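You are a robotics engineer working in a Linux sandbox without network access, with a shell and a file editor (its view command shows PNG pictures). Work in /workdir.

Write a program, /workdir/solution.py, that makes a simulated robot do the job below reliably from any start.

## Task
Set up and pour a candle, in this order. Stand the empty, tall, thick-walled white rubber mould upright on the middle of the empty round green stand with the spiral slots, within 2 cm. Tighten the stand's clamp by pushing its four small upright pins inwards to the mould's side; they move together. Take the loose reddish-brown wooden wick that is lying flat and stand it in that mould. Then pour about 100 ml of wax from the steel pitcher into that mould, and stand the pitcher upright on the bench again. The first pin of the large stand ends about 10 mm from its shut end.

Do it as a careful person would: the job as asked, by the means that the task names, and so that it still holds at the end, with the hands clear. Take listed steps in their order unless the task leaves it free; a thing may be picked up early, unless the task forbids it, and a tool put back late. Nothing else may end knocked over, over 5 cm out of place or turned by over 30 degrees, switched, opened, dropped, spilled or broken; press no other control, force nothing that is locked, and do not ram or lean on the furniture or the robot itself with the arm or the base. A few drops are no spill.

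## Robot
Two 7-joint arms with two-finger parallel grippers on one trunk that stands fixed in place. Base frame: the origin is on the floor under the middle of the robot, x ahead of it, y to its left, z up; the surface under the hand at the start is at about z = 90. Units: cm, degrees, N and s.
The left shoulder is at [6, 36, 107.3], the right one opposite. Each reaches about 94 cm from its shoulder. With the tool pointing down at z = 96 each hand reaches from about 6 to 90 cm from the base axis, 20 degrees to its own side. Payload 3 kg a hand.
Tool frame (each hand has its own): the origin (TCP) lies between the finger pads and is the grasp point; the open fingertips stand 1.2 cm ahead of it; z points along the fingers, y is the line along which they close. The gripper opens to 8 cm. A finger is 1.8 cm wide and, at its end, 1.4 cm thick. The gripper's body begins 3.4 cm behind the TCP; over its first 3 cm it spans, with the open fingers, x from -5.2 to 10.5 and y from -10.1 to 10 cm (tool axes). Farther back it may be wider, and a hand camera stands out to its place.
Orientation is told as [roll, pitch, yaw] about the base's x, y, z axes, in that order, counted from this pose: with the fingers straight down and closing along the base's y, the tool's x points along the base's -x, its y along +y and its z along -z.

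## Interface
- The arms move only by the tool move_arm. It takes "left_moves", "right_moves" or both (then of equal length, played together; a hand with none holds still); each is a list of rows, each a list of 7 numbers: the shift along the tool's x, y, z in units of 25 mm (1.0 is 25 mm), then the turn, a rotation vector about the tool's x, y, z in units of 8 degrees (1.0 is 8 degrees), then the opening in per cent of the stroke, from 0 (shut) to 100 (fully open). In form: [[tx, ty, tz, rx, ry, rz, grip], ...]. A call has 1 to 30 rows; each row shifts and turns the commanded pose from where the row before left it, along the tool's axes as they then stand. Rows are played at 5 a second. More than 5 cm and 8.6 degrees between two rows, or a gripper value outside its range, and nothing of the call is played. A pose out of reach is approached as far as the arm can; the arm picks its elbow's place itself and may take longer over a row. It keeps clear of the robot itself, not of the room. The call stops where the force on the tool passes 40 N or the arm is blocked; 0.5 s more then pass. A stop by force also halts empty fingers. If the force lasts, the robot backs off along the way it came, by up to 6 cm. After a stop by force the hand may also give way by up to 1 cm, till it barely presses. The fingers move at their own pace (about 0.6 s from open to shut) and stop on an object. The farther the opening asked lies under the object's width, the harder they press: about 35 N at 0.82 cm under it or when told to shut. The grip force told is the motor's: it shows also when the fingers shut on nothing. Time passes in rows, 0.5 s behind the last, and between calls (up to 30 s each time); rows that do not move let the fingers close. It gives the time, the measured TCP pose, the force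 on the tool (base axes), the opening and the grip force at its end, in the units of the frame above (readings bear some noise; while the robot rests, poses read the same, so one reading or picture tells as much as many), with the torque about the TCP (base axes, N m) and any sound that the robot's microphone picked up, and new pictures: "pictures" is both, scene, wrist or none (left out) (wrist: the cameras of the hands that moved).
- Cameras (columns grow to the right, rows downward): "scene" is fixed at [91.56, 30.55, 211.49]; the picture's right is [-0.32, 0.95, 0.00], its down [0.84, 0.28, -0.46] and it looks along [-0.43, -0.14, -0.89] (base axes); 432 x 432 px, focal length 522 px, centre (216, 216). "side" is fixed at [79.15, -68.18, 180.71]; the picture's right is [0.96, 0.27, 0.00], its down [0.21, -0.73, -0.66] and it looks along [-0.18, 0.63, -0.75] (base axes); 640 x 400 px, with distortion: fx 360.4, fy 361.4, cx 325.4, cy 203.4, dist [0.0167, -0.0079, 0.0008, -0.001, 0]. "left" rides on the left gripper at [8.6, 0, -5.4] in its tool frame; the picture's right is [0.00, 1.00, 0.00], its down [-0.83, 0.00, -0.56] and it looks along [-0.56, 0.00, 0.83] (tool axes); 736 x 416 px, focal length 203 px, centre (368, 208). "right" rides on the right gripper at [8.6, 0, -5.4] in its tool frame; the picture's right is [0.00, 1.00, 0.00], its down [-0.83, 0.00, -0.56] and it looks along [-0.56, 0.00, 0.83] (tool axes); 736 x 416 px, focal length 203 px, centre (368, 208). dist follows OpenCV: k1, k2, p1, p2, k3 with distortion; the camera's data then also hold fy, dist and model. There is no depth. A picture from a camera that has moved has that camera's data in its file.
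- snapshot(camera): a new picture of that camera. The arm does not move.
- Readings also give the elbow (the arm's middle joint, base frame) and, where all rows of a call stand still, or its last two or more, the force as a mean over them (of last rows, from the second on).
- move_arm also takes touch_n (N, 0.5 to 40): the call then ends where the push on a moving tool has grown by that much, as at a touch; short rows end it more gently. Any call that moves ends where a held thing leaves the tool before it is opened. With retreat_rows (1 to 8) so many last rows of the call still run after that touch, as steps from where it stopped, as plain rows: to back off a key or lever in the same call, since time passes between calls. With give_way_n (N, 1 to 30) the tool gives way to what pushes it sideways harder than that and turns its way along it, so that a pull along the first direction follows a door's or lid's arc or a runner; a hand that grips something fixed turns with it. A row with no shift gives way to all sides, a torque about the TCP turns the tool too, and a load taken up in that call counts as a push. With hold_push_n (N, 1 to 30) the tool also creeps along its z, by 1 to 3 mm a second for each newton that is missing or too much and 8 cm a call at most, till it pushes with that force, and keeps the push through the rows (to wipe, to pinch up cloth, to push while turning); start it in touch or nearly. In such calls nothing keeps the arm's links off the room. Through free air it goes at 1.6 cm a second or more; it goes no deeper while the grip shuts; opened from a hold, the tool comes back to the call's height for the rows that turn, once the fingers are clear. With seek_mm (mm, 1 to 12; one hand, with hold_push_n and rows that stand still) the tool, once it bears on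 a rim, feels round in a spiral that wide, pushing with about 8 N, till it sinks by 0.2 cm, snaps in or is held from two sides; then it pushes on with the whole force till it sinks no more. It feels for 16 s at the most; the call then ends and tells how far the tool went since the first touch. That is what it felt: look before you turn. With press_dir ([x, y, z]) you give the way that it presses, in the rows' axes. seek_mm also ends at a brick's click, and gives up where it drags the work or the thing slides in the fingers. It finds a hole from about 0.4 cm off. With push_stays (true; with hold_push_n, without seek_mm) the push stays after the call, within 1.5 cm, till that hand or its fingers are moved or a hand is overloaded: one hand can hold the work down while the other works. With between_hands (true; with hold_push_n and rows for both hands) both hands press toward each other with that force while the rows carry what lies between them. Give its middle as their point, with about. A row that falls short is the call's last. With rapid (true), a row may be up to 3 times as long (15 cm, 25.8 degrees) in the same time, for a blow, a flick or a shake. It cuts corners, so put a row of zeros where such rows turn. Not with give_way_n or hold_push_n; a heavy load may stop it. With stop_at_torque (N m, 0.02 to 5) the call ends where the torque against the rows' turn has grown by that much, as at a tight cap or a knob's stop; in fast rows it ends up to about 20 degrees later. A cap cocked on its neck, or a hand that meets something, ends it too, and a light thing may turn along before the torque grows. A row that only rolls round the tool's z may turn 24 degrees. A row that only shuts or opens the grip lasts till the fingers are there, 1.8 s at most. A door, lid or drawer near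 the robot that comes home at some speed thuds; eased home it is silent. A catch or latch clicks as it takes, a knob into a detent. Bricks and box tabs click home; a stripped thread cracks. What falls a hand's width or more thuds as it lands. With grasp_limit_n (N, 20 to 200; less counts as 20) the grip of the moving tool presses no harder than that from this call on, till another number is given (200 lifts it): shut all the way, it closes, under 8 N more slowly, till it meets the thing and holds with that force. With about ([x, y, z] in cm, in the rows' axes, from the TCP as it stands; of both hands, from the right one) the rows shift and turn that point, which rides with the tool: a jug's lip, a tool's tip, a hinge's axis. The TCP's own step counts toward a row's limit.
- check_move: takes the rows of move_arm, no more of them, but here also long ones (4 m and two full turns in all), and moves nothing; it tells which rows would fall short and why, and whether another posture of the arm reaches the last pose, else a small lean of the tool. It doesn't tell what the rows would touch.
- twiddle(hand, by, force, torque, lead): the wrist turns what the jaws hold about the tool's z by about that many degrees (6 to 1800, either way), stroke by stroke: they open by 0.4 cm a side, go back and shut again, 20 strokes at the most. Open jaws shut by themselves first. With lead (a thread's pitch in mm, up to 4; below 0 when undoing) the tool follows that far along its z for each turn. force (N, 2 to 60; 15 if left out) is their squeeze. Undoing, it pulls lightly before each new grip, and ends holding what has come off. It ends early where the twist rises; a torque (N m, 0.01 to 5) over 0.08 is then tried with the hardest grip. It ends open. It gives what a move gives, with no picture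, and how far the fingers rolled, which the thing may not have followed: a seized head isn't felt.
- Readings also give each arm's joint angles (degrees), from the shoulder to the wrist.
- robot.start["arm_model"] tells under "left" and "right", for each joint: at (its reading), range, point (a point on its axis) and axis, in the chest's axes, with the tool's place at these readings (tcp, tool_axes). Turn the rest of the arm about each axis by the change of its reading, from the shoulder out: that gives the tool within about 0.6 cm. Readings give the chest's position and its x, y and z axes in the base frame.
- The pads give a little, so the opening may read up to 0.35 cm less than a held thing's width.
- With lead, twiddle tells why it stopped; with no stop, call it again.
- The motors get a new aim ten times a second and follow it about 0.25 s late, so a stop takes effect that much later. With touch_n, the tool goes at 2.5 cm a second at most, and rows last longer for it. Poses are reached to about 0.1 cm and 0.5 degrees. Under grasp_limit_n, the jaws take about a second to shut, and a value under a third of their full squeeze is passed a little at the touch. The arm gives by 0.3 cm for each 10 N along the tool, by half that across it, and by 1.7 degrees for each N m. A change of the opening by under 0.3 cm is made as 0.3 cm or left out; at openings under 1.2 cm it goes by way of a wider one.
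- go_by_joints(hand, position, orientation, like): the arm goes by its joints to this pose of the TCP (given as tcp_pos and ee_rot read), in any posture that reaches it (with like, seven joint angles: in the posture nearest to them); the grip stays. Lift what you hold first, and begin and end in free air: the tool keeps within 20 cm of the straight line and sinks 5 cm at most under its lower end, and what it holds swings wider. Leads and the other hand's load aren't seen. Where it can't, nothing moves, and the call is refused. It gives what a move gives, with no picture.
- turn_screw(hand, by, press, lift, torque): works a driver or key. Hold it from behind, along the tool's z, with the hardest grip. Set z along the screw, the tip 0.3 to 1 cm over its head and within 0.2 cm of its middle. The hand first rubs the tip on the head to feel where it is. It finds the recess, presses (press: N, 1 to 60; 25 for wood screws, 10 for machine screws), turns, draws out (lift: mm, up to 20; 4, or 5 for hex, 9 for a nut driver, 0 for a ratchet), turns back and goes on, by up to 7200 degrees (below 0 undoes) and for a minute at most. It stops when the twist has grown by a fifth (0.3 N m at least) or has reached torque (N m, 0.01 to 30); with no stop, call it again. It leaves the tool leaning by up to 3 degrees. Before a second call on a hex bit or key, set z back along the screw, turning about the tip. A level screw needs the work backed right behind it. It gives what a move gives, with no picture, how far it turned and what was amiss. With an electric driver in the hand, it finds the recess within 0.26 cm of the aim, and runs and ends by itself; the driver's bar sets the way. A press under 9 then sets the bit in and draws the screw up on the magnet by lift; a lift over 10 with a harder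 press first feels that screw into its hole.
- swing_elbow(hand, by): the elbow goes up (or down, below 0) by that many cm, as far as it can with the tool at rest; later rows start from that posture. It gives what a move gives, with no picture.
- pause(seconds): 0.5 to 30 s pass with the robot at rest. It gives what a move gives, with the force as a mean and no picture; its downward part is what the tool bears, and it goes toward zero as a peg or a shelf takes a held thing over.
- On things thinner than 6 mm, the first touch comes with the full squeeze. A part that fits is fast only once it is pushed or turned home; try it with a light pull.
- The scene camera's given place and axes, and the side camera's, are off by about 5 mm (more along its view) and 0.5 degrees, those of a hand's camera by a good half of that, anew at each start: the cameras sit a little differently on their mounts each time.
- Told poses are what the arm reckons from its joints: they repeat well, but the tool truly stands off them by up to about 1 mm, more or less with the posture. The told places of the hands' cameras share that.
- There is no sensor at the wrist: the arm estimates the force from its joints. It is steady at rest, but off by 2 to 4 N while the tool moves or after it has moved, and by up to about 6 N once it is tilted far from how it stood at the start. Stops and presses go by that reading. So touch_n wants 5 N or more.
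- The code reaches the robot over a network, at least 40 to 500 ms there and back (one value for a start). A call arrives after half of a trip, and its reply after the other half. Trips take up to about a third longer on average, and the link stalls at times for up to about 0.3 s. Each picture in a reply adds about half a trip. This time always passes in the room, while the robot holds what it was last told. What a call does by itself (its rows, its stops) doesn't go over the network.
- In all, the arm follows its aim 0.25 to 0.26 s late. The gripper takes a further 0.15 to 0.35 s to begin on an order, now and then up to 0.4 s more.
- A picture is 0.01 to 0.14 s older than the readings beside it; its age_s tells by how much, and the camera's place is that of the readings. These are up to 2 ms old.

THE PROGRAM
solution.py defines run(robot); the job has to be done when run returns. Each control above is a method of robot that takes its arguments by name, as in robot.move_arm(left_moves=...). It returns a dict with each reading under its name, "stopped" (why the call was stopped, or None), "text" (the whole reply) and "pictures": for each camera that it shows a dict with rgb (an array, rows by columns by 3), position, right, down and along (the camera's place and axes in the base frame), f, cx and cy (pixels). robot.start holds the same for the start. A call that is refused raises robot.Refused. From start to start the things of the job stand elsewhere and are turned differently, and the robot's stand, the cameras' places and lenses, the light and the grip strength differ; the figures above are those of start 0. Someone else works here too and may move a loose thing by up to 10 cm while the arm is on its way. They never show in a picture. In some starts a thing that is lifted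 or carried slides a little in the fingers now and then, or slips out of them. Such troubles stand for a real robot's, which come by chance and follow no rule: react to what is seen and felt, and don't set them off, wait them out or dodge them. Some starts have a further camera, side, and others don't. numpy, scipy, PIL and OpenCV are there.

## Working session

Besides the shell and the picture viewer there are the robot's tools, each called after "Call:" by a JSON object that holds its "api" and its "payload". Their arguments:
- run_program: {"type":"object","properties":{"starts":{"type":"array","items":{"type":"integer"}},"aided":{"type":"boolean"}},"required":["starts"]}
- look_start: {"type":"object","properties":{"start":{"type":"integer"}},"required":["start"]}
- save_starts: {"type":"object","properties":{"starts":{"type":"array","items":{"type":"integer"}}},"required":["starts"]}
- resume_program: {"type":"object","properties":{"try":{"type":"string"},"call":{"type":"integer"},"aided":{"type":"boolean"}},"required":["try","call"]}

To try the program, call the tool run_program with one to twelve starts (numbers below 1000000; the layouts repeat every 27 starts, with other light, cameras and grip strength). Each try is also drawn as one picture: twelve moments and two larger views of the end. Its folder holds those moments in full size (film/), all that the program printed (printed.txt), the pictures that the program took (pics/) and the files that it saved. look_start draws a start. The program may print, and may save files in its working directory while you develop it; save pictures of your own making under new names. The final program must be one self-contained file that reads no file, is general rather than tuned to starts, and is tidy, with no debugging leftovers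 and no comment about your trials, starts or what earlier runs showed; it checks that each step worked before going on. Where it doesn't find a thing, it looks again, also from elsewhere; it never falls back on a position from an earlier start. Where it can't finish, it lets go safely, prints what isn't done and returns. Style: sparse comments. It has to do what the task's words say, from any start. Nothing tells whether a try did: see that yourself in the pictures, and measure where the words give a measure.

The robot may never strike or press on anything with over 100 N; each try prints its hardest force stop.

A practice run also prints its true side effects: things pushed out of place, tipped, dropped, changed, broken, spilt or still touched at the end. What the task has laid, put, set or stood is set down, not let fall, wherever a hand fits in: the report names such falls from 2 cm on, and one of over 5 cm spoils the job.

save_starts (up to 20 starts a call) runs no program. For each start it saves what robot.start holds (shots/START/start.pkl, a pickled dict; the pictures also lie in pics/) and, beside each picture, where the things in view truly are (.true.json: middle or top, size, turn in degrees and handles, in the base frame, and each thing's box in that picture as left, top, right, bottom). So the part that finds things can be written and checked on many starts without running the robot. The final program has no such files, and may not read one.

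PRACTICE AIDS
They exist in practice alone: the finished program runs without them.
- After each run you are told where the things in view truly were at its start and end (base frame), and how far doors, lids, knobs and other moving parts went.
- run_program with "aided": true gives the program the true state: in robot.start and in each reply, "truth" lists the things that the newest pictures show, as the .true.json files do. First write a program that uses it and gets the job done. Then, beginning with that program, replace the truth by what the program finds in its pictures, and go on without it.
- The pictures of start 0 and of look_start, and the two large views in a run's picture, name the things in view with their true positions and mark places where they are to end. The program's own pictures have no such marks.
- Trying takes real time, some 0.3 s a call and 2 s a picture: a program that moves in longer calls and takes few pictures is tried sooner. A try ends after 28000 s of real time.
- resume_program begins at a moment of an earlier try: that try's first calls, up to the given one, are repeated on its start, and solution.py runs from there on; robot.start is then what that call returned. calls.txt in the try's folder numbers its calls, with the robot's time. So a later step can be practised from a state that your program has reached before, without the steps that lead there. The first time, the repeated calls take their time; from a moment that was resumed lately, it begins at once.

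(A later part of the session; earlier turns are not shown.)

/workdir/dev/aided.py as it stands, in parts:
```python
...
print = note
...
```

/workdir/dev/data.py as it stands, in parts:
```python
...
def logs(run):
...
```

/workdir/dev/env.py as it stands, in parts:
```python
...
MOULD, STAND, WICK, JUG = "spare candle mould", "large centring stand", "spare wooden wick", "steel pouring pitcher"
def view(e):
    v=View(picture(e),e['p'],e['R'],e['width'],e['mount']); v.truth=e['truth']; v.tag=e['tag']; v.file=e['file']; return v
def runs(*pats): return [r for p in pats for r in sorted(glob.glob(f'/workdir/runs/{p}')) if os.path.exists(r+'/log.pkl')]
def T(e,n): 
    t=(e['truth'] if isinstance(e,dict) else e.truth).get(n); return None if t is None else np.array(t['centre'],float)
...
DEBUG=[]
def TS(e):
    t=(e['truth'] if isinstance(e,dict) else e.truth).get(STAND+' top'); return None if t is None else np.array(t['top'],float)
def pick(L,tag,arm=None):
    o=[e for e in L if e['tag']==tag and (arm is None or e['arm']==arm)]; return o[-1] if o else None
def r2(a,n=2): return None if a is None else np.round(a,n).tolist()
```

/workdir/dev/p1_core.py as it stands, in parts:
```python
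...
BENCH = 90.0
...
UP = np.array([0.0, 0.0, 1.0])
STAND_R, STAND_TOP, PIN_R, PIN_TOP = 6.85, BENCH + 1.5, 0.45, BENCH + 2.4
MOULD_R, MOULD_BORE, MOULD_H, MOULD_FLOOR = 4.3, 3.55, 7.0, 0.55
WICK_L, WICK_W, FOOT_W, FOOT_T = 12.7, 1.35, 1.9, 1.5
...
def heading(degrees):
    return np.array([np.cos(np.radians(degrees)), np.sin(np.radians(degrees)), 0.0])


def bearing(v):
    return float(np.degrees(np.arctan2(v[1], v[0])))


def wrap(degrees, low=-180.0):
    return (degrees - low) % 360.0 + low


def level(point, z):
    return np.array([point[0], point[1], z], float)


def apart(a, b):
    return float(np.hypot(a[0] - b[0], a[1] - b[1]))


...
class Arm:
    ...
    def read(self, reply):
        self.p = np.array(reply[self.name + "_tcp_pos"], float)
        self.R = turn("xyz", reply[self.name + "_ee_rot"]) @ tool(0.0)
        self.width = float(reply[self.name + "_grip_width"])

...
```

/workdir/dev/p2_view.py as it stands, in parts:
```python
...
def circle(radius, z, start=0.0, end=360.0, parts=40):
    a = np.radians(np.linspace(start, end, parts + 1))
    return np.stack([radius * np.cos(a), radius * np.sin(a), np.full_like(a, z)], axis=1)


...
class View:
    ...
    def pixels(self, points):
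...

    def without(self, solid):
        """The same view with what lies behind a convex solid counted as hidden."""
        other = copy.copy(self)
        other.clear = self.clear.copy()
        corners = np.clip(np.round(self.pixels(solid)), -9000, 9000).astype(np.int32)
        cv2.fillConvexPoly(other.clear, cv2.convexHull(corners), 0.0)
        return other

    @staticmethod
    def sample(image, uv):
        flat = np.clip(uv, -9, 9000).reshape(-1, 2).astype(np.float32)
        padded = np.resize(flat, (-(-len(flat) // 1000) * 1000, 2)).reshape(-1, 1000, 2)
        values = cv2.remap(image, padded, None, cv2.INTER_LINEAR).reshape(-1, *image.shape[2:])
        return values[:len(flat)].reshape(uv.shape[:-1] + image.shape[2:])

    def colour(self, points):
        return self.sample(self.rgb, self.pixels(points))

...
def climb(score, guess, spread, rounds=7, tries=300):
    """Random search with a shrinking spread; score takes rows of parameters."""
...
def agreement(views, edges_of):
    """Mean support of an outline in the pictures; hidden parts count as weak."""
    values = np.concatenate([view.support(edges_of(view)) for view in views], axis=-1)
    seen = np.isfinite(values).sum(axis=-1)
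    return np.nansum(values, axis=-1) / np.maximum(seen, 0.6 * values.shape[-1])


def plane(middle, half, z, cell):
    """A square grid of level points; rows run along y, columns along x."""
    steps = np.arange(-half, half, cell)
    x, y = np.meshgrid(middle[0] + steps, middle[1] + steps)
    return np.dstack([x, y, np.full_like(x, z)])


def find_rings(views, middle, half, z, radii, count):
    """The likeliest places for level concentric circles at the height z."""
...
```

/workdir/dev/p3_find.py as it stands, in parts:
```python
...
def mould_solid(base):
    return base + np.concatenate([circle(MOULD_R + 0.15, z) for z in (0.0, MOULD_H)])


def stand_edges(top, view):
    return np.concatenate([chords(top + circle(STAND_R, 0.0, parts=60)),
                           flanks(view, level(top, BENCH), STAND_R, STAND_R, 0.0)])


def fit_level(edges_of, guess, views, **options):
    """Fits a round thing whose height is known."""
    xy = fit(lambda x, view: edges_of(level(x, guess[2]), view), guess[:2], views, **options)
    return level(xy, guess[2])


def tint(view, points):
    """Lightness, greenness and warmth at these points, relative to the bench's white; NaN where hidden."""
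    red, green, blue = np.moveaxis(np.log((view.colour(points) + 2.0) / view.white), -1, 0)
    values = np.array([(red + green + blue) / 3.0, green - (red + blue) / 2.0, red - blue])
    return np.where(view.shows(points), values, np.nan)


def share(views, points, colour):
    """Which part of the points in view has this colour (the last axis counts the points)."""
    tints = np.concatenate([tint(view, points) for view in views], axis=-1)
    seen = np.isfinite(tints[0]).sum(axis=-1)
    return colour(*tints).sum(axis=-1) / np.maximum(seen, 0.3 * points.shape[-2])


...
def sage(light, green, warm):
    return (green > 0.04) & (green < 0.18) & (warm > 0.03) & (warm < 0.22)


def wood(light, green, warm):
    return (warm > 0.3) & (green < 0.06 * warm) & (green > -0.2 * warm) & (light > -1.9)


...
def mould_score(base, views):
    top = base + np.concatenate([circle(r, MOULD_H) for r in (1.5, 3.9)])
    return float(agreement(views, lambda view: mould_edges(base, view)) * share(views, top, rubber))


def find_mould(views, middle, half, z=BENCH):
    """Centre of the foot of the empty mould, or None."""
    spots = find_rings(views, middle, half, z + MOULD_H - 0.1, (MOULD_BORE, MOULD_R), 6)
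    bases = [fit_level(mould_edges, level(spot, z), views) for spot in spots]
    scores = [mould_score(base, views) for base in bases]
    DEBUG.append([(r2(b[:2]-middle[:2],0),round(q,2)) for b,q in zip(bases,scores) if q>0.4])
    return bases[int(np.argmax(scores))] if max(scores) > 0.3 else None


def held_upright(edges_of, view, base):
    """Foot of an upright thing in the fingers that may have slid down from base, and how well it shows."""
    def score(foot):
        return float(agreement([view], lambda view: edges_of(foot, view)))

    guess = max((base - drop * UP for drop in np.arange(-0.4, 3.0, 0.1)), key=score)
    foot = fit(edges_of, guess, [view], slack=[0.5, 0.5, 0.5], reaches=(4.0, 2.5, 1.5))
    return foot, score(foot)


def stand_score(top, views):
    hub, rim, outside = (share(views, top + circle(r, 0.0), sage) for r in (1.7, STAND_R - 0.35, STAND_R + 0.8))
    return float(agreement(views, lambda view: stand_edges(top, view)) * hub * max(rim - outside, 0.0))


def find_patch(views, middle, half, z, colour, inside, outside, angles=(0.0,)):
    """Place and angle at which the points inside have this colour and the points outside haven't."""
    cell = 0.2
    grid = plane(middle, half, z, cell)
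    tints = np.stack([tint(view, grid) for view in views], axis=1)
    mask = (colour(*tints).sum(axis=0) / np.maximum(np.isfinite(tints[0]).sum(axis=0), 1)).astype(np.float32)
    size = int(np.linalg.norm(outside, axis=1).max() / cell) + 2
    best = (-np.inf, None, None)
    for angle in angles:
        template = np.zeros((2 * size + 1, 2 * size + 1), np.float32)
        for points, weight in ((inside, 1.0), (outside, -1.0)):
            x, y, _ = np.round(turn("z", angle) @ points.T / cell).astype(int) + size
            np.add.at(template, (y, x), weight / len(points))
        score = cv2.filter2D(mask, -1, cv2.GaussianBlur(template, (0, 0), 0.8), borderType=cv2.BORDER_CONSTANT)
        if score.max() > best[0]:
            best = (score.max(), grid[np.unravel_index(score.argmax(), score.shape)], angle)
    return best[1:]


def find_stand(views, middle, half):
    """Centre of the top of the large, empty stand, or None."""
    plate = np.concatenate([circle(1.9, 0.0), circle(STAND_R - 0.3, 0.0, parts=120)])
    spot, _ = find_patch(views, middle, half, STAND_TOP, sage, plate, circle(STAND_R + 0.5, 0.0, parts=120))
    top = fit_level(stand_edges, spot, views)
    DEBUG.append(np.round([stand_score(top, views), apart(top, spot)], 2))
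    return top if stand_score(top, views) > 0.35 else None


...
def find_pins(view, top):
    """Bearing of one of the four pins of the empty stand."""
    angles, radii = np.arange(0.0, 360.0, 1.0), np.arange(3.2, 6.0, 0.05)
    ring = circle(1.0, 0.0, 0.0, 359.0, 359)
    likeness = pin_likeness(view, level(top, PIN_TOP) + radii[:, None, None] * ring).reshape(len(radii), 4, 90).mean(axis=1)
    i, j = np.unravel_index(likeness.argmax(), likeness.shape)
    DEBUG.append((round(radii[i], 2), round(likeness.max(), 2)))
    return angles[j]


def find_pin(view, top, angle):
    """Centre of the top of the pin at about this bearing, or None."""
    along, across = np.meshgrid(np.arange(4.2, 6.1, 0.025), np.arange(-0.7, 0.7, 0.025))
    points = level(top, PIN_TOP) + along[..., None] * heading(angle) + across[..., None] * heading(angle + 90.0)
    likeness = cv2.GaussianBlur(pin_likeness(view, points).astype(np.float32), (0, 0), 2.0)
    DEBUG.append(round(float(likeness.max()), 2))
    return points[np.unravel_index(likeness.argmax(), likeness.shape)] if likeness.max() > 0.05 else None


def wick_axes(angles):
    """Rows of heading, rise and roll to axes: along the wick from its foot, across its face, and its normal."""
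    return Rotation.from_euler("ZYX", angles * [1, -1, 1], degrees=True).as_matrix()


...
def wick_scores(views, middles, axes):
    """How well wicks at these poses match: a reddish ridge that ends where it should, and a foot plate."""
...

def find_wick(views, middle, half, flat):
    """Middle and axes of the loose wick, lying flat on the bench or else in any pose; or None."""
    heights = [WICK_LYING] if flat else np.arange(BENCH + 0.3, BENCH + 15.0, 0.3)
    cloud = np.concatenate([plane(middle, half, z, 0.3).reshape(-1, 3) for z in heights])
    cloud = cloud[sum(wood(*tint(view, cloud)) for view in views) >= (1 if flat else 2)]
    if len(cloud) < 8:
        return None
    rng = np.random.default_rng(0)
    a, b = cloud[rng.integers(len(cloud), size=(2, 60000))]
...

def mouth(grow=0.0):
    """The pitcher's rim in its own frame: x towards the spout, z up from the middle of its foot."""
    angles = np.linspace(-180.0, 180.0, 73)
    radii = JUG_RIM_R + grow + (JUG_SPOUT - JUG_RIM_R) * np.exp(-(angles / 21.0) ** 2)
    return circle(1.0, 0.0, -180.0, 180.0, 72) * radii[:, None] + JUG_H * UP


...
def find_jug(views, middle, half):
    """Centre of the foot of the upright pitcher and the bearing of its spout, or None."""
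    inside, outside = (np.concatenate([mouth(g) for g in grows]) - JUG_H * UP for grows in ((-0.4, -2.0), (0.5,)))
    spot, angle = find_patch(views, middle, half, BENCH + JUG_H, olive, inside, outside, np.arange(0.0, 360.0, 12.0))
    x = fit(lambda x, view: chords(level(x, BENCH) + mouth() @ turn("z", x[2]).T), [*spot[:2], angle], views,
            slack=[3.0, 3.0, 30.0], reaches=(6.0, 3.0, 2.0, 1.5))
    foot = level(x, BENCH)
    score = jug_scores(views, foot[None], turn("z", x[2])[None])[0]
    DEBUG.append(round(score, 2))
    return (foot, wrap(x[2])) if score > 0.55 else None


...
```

```bash
cd /workdir; python3 - <<'E'
s=open('dev/p2_view.py').read()
old=s[s.index('    def without(self, solid):'):s.index('    @staticmethod\n    def sample')]
new='''    def without(self, solid, window=None):
        """The same view with what lies behind a convex solid counted as hidden, except through a window in it."""
        hidden = np.zeros_like(self.clear)
        for points, value in ((solid, 1.0), (window, 0.0)):
            if points is not None:
                corners = np.clip(np.round(self.pixels(points)), -9000, 9000).astype(np.int32)
                cv2.fillConvexPoly(hidden, cv2.convexHull(corners), value)
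        other = copy.copy(self)
        other.clear = self.clear * (1.0 - hidden)
        return other

'''
s=s.replace(old,new)
open('dev/p2_view.py','w').write(s)

s=open('dev/p3_find.py').read()
def swap(start,end,new):
    global s
    a=s.index(start); b=s.index(end) if end else len(s)
    s=s[:a]+new+s[b:]
swap('def find_mould(','def held_upright','''def find_mould(views, middle, half, heights=(BENCH,)):
    """Centre of the foot of the empty, upright mould, or None."""
    bases = [fit_level(mould_edges, level(spot, z), views) for z in heights
             for spot in find_rings(views, middle, half, z + MOULD_H - 0.1, (MOULD_BORE, MOULD_R), 6)]
    scores = [mould_score(base, views) for base in bases]
    DEBUG.append(("mould", [(r2(b, 1), round(q, 2)) for b, q in zip(bases, scores) if q > 0.25]))
    return bases[int(np.argmax(scores))] if max(scores) > 0.36 else None


''')
s=s.replace('''    return foot, score(foot)
''','''    DEBUG.append(("held", r2(foot - base), round(score(foot), 2)))
    return foot, score(foot)
''')
swap('def stand_score(','def find_patch','''def stand_score(top, views):
    rim, outside = (share(views, top + circle(r, 0.0), sage) for r in (STAND_R - 0.35, STAND_R + 0.8))
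    covered = share(views, top + circle(1.7, 0.0), lambda *tints: np.isfinite(tints[0]) & ~sage(*tints))
    return float(agreement(views, lambda view: stand_edges(top, view)) * (1.0 - covered) * max(rim - outside, 0.0))


''')
s=s.replace('''    DEBUG.append(np.round([stand_score(top, views), apart(top, spot)], 2))
    return top if stand_score(top, views) > 0.35 else None''','''    DEBUG.append(("stand", r2(top), round(stand_score(top, views), 2)))
    return top if stand_score(top, views) > 0.25 else None''')
s=s.replace('"""Centre of the top of the large, empty stand, or None."""','"""Centre of the top of the large stand, or None."""')
s=s.replace('DEBUG.append((round(radii[i], 2), round(likeness.max(), 2)))','DEBUG.append(("pins", r2(radii[i]), r2(likeness.max()), r2(angles[j])))')
s=s.replace('DEBUG.append(round(float(likeness.max()), 2))','DEBUG.append(("pin", r2(float(likeness.max()))))')
swap('def find_wick(','def mouth(','''def find_wick(views, middle, half, lying=None):
    """Middle and axes of the loose wick, or None. lying gives its height, rise and roll where they are known."""
    heights = [lying[0]] if lying else np.arange(BENCH + 0.3, BENCH + 15.0, 0.3)
    cloud = np.concatenate([plane(middle, half, z, 0.3).reshape(-1, 3) for z in heights])
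    cloud = cloud[sum(wood(*tint(view, cloud)) for view in views) >= (1 if lying else 2)]
    if len(cloud) < 8:
        return None
    rng = np.random.default_rng(0)
    a, b = cloud[rng.integers(len(cloud), size=(2, 200000))]
    pairs = np.flatnonzero(np.abs(np.linalg.norm(b - a, axis=1) - 7.0) < 4.5)[:5000 if lying else 20000]
    if not len(pairs):
        return None
    along = (b - a)[pairs] / np.linalg.norm((b - a)[pairs], axis=1, keepdims=True)
    trials = np.c_[(a + b)[pairs] / 2.0 + along * rng.normal(0.0, 2.0, (len(pairs), 1)),
                   np.degrees(np.arctan2(along[:, 1], along[:, 0])), np.degrees(np.arcsin(along[:, 2])),
                   rng.uniform(-90.0, 90.0, len(pairs))]
    if lying:
        trials[:, 4:] = lying[1:]

    def score(x):
        return wick_scores(views, x[:, :3], wick_axes(x[:, 3:]))

    spread = np.array([0.6, 0.6, 0.0, 4.0, 0.0, 0.0] if lying else [0.6, 0.6, 0.6, 4.0, 4.0, 30.0])
    x, _ = climb(score, trials[score(trials).argmax()], spread)
    other = np.r_[x[:3], x[3] + 180.0, lying[1] if lying else -x[4], -x[5]]
    other[:2] += 0.7 * wick_axes(x[3:])[:2, 0]
    results = [climb(score, guess, spread * 0.6) for guess in (x, other)]
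    x, best = max(results, key=lambda result: result[1])
    DEBUG.append(("wick", r2(x, 1), [round(r[1], 2) for r in results]))
    return (x[:3], wick_axes(x[3:])) if best > (0.6 if lying else 0.3) else None


def track_wick(views, p, R, wick, spread):
    """Follows a wick that may have shifted and turned, by about spread, from its pose in the frame p, R; or None."""
    middle, axes = wick
    spread = np.array(spread)

    def poses(x):
        swing = Rotation.from_rotvec(x[:, 3:], degrees=True).as_matrix()
        return np.einsum("nij,nj->ni", swing, middle + x[:, :3]), swing @ axes

    def score(x):
        middles, frames = poses(x)
        return wick_scores(views, p + middles @ R.T, R @ frames) - 0.006 * np.sum((x / spread) ** 2, axis=1)

    x, best = climb(score, np.zeros(6), spread, tries=1200)
    DEBUG.append(("track", r2(x), round(best, 2)))
    return tuple(part[0] for part in poses(x[None])) if best > 0.25 else None


''')
s=s.replace('''    DEBUG.append(round(score, 2))
    return (foot, wrap(x[2]))''','''    DEBUG.append(("jug", r2(x), round(score, 2)))
    return (foot, wrap(x[2]))''')
s+='''

def far_wall(view, base):
    """Heights inside the mould, and the red of its far wall there on both sides of the wick."""
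    heights = np.arange(base[2] + MOULD_H - 0.5, base[2] - 0.7, -0.04)
    ring = np.array([heading(bearing(base - view.at) + a) for a in np.r_[-36:-18:2, 20:38:2]]) * (MOULD_BORE - 0.03)
    return heights, np.log(view.colour(level(base, 0.0) + ring + heights[:, None, None] * UP)[..., 0] + 1.0)


def wax_in(view, empty, base):
    """Millilitres in the mould, from the height at which its wall turns darker than in the empty view."""
    heights, red = far_wall(view, base)
    change = np.median(red - far_wall(empty, base)[1], axis=1)
    steps = change[:-6] - change[6:]
    depth = heights[steps.argmax() + 3] - base[2] - MOULD_FLOOR - 0.15
    return max(depth * np.pi * (MOULD_BORE - 0.03) ** 2, 0.0) if steps.max() > 0.06 else 0.0
'''
open('dev/p3_find.py','w').write(s)
E
cat > /tmp/t12.py <<'E'
exec(open('/workdir/dev/env.py').read())
def hide(v,m): return v.without(mould_solid(m),m+circle(MOULD_BORE,MOULD_H))
for r in runs('018_*','017_start4'):
    L=logs(r)
    e=pick(L,'pins_after')
    if not e: continue
    v=view(e); M=T(e,MOULD)-[0,0,3.5]; S=TS(e)
    m=find_mould([v],level(S,0),8,(STAND_TOP,)); vv=v.without(mould_solid(m)); s=find_stand([vv],level(S,0),10); p=find_pin(v,s,-90)
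    now=[t['now'] for n,t in e['truth'].items() if n.startswith('first pin of the large')]
    print(r[-7:],DEBUG[-3:],r2(m-M),r2(s-S)[:2],'pin r',r2(apart(p,s)),now)
    e=pick(L,'pins_before'); v=view(e);S=TS(e)
    m=find_mould([v],level(S,0),8,(STAND_TOP,)); vv=v.without(mould_solid(m)); s=find_stand([vv],level(S,0),10); p=find_pin(v,s,-90); print('   before',r2(apart(p,s)),r2(bearing(p-s)),DEBUG[-1])
    e=pick(L,'wick_stood','left')
    if not e: continue
    vs=[hide(view(pick(L,'wick_stood',a)),M) for a in('left','right')]; W=T(e,WICK)
    t0=time.time(); res=track_wick(vs,level(M,STAND_TOP+MOULD_FLOOR),np.eye(3),(WICK_L/2*UP,np.array([[0,0,1.],[1,0,0],[0,1,0]]).T),[.7,.7,.03,8,8,8])
    print('   stood',DEBUG[-1],None if res is None else r2(res[0]+level(M,STAND_TOP+MOULD_FLOOR)-W),round(time.time()-t0,1))
    t0=time.time(); res=find_wick(vs,M+[-3,-5,0],18); print('   3d',DEBUG[-1],W,round(time.time()-t0,1))
    e=pick(L,'empty')
    if e:
        v0=view(e); m=find_mould([v0],M,8,(STAND_TOP,)); print('   wax',DEBUG[-1],r2(None if m is None else m-M),[round(wax_in(view(pick(L,t)),v0,M if m is None else m)) for t in('tilted_back','end')], round(wax_in(view(pick(L,'end')),v0,M)))
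E
python3 /tmp/t12.py 2>&1 | cut -c1-260
```

```text
start10 [('mould', [([55.1, 5.2, 91.5], 0.78), ([55.1, 3.5, 91.5], 0.29), ([56.0, 1.8, 91.5], 0.34), ([54.7, 1.5, 91.5], 0.31), ([56.4, 3.2, 91.5], 0.3)]), ('stand', [55.01, 5.36, 91.5], 0.69), ('pin', 0.61)] [0.01, -0.06, 0.0] [0.01, -0.04] pin r 4.77 [0.39]
   before 5.68 -90.25 ('pin', 0.5)
   stood ('track', [0.12, -0.06, -0.0, -0.12, -1.02, -2.12], 0.62) [0.01, -0.05, -0.0] 0.1
   3d ('track', [0.12, -0.06, -0.0, -0.12, -1.02, -2.12], 0.62) [55.1  5.3 98.4] 0.2
   wax ('mould', [([55.0, 5.3, 91.5], 0.5)]) [-0.09, 0.02, 0.0] [101, 101] 101
start11 [('mould', [([55.0, 10.3, 91.5], 0.77), ([54.9, 8.7, 91.5], 0.34), ([55.7, 7.1, 91.5], 0.34), ([54.3, 6.5, 91.5], 0.28)]), ('stand', [55.03, 10.46, 91.5], 0.69), ('pin', 0.65)] [-0.03, -0.05, 0.0] [-0.07, 0.06] pin r 4.8 [0.36]
   before 5.59 -97.19 ('pin', 0.56)
   stood ('track', [-0.09, -0.01, 0.02, -0.04, 0.91, -0.21], 0.56) [0.01, -0.01, 0.02] 0.1
   3d ('track', [-0.09, -0.01, 0.02, -0.04, 0.91, -0.21], 0.56) [55.  10.4 98.4] 0.1
   wax ('mould', [([54.9, 10.4, 91.5], 0.51)]) [-0.08, -0.0, 0.0] [93, 93] 93
_start3 [('mould', [([60.1, 5.4, 91.5], 0.79), ([60.8, 1.9, 91.5], 0.36), ([59.8, 3.6, 91.5], 0.34), ([59.4, 1.6, 91.5], 0.3), ([61.2, 3.2, 91.5], 0.3)]), ('stand', [60.05, 5.46, 91.5], 0.69), ('pin', 0.67)] [-0.0, 0.08, 0.0] [-0.05, 0.06] pin r 4.78 [0.38]
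   before 5.65 -90.76 ('pin', 0.57)
   stood ('track', [0.04, -0.02, 0.01, 0.18, -0.17, 0.37], 0.6) [0.03, -0.04, 0.01] 0.1
   3d ('track', [0.04, -0.02, 0.01, 0.18, -0.17, 0.37], 0.6) [60.1  5.3 98.4] 0.1
   wax ('mould', [([60.1, 5.4, 91.5], 0.5)]) [0.01, 0.13, 0.0] [97, 97] 101
_start6 [('mould', [([50.0, 5.3, 91.5], 0.79), ([50.6, 1.1, 91.5], 0.3), ([50.2, 2.8, 91.5], 0.33), ([49.2, 1.3, 91.5], 0.27)]), ('stand', [49.99, 5.37, 91.5], 0.67), ('pin', 0.64)] [-0.01, 0.04, 0.0] [-0.01, 0.07] pin r 4.68 [0.46]
   before 5.68 -90.5 ('pin', 0.54)
   stood ('track', [0.24, -0.09, 0.01, -0.02, -1.06, -0.9], 0.58) [-0.08, 0.01, 0.01] 0.1
   3d ('track', [0.24, -0.09, 0.01, -0.02, -1.06, -0.9], 0.58) [50.2  5.2 98.4] 0.1
   wax ('mould', [([50.0, 5.4, 91.5], 0.51)]) [-0.03, 0.14, 0.0] [93, 93] 98
_start7 [('mould', [([54.9, 5.3, 91.5], 0.75), ([54.9, 3.6, 91.5], 0.31), ([55.3, 1.0, 91.5], 0.31), ([55.5, 2.4, 91.5], 0.29), ([54.4, 1.9, 91.5], 0.28)]), ('stand', [54.97, 5.52, 91.5], 0.7), ('pin', 0.69)] [-0.06, 0.03, 0.0] [-0.03, 0.02] pin r 4.88 [0.27]
   before 5.64 -97.13 ('pin', 0.55)
   stood ('track', [0.07, -0.08, -0.01, -0.24, 0.74, 1.86], 0.54) [0.05, -0.15, -0.01] 0.1
   3d ('track', [0.07, -0.08, -0.01, -0.24, 0.74, 1.86], 0.54) [55.1  5.4 98.4] 0.1
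   wax ('mould', [([54.9, 5.5, 91.5], 0.51)]) [-0.09, 0.16, 0.0] [93, 92] 98
_start8 [('mould', [([60.0, 5.3, 91.5], 0.76), ([60.6, 1.1, 91.5], 0.28), ([59.8, 3.6, 91.5], 0.34), ([60.6, 2.4, 91.5], 0.28), ([59.2, 1.9, 91.5], 0.3)]), ('stand', [59.92, 5.51, 91.5], 0.7), ('pin', 0.58)] [-0.04, 0.04, 0.0] [-0.08, 0.01] pin r 4.83 [0.3]
   before 5.65 -90.25 ('pin', 0.53)
   stood ('track', [0.1, -0.01, 0.01, 0.0, -1.36, 0.33], 0.52) [0.05, -0.01, 0.01] 0.1
   3d ('track', [0.1, -0.01, 0.01, 0.0, -1.36, 0.33], 0.52) [59.9  5.3 98.4] 0.1
_start9 [('mould', [([55.1, 5.2, 91.5], 0.75), ([54.8, 3.5, 91.5], 0.34), ([55.9, 1.8, 91.5], 0.35), ([54.5, 1.1, 91.5], 0.3), ([55.7, 0.5, 91.5], 0.28)]), ('stand', [55.05, 5.3, 91.5], 0.67), ('pin', 0.64)] [0.07, -0.16, 0.0] [0.05, 0.0] pin r 4.73 [0.44]
   before 5.65 -90.51 ('pin', 0.43)
   stood ('track', [0.15, 0.38, 0.0, -3.29, -0.82, 3.43], 0.03) None 0.1
   3d ('wick', [45.3, 7.1, 90.2, 90.0, -4.1, -5.1], [0.9, 0.85]) [45.3  7.1 90.4] 0.6
   wax ('mould', [([55.1, 5.3, 91.5], 0.71)]) [0.06, -0.14, 0.0] [109, 109] 101
_start4 [('mould', [([50.0, 10.4, 91.5], 0.76), ([49.8, 8.7, 91.5], 0.31), ([50.4, 6.5, 91.5], 0.27), ([49.1, 6.4, 91.5], 0.29), ([51.0, 7.9, 91.5], 0.3)]), ('stand', [49.92, 10.52, 91.5], 0.72), ('pin', 0.57)] [-0.16, 0.04, 0.0] [-0.18, 0.12] pin r 4.8 [0.32]
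   before 5.65 -90.51 ('pin', 0.43)
   stood ('track', [-0.23, -0.05, 0.0, -0.32, 0.66, -0.23], 0.59) [-0.16, -0.01, 0.01] 0.1
   3d ('track', [-0.23, -0.05, 0.0, -0.32, 0.66, -0.23], 0.59) [50.2 10.4 98.4] 0.2
   wax ('mould', [([50.0, 10.5, 91.5], 0.5)]) [-0.19, 0.1, 0.0] [100, 100] 103
```

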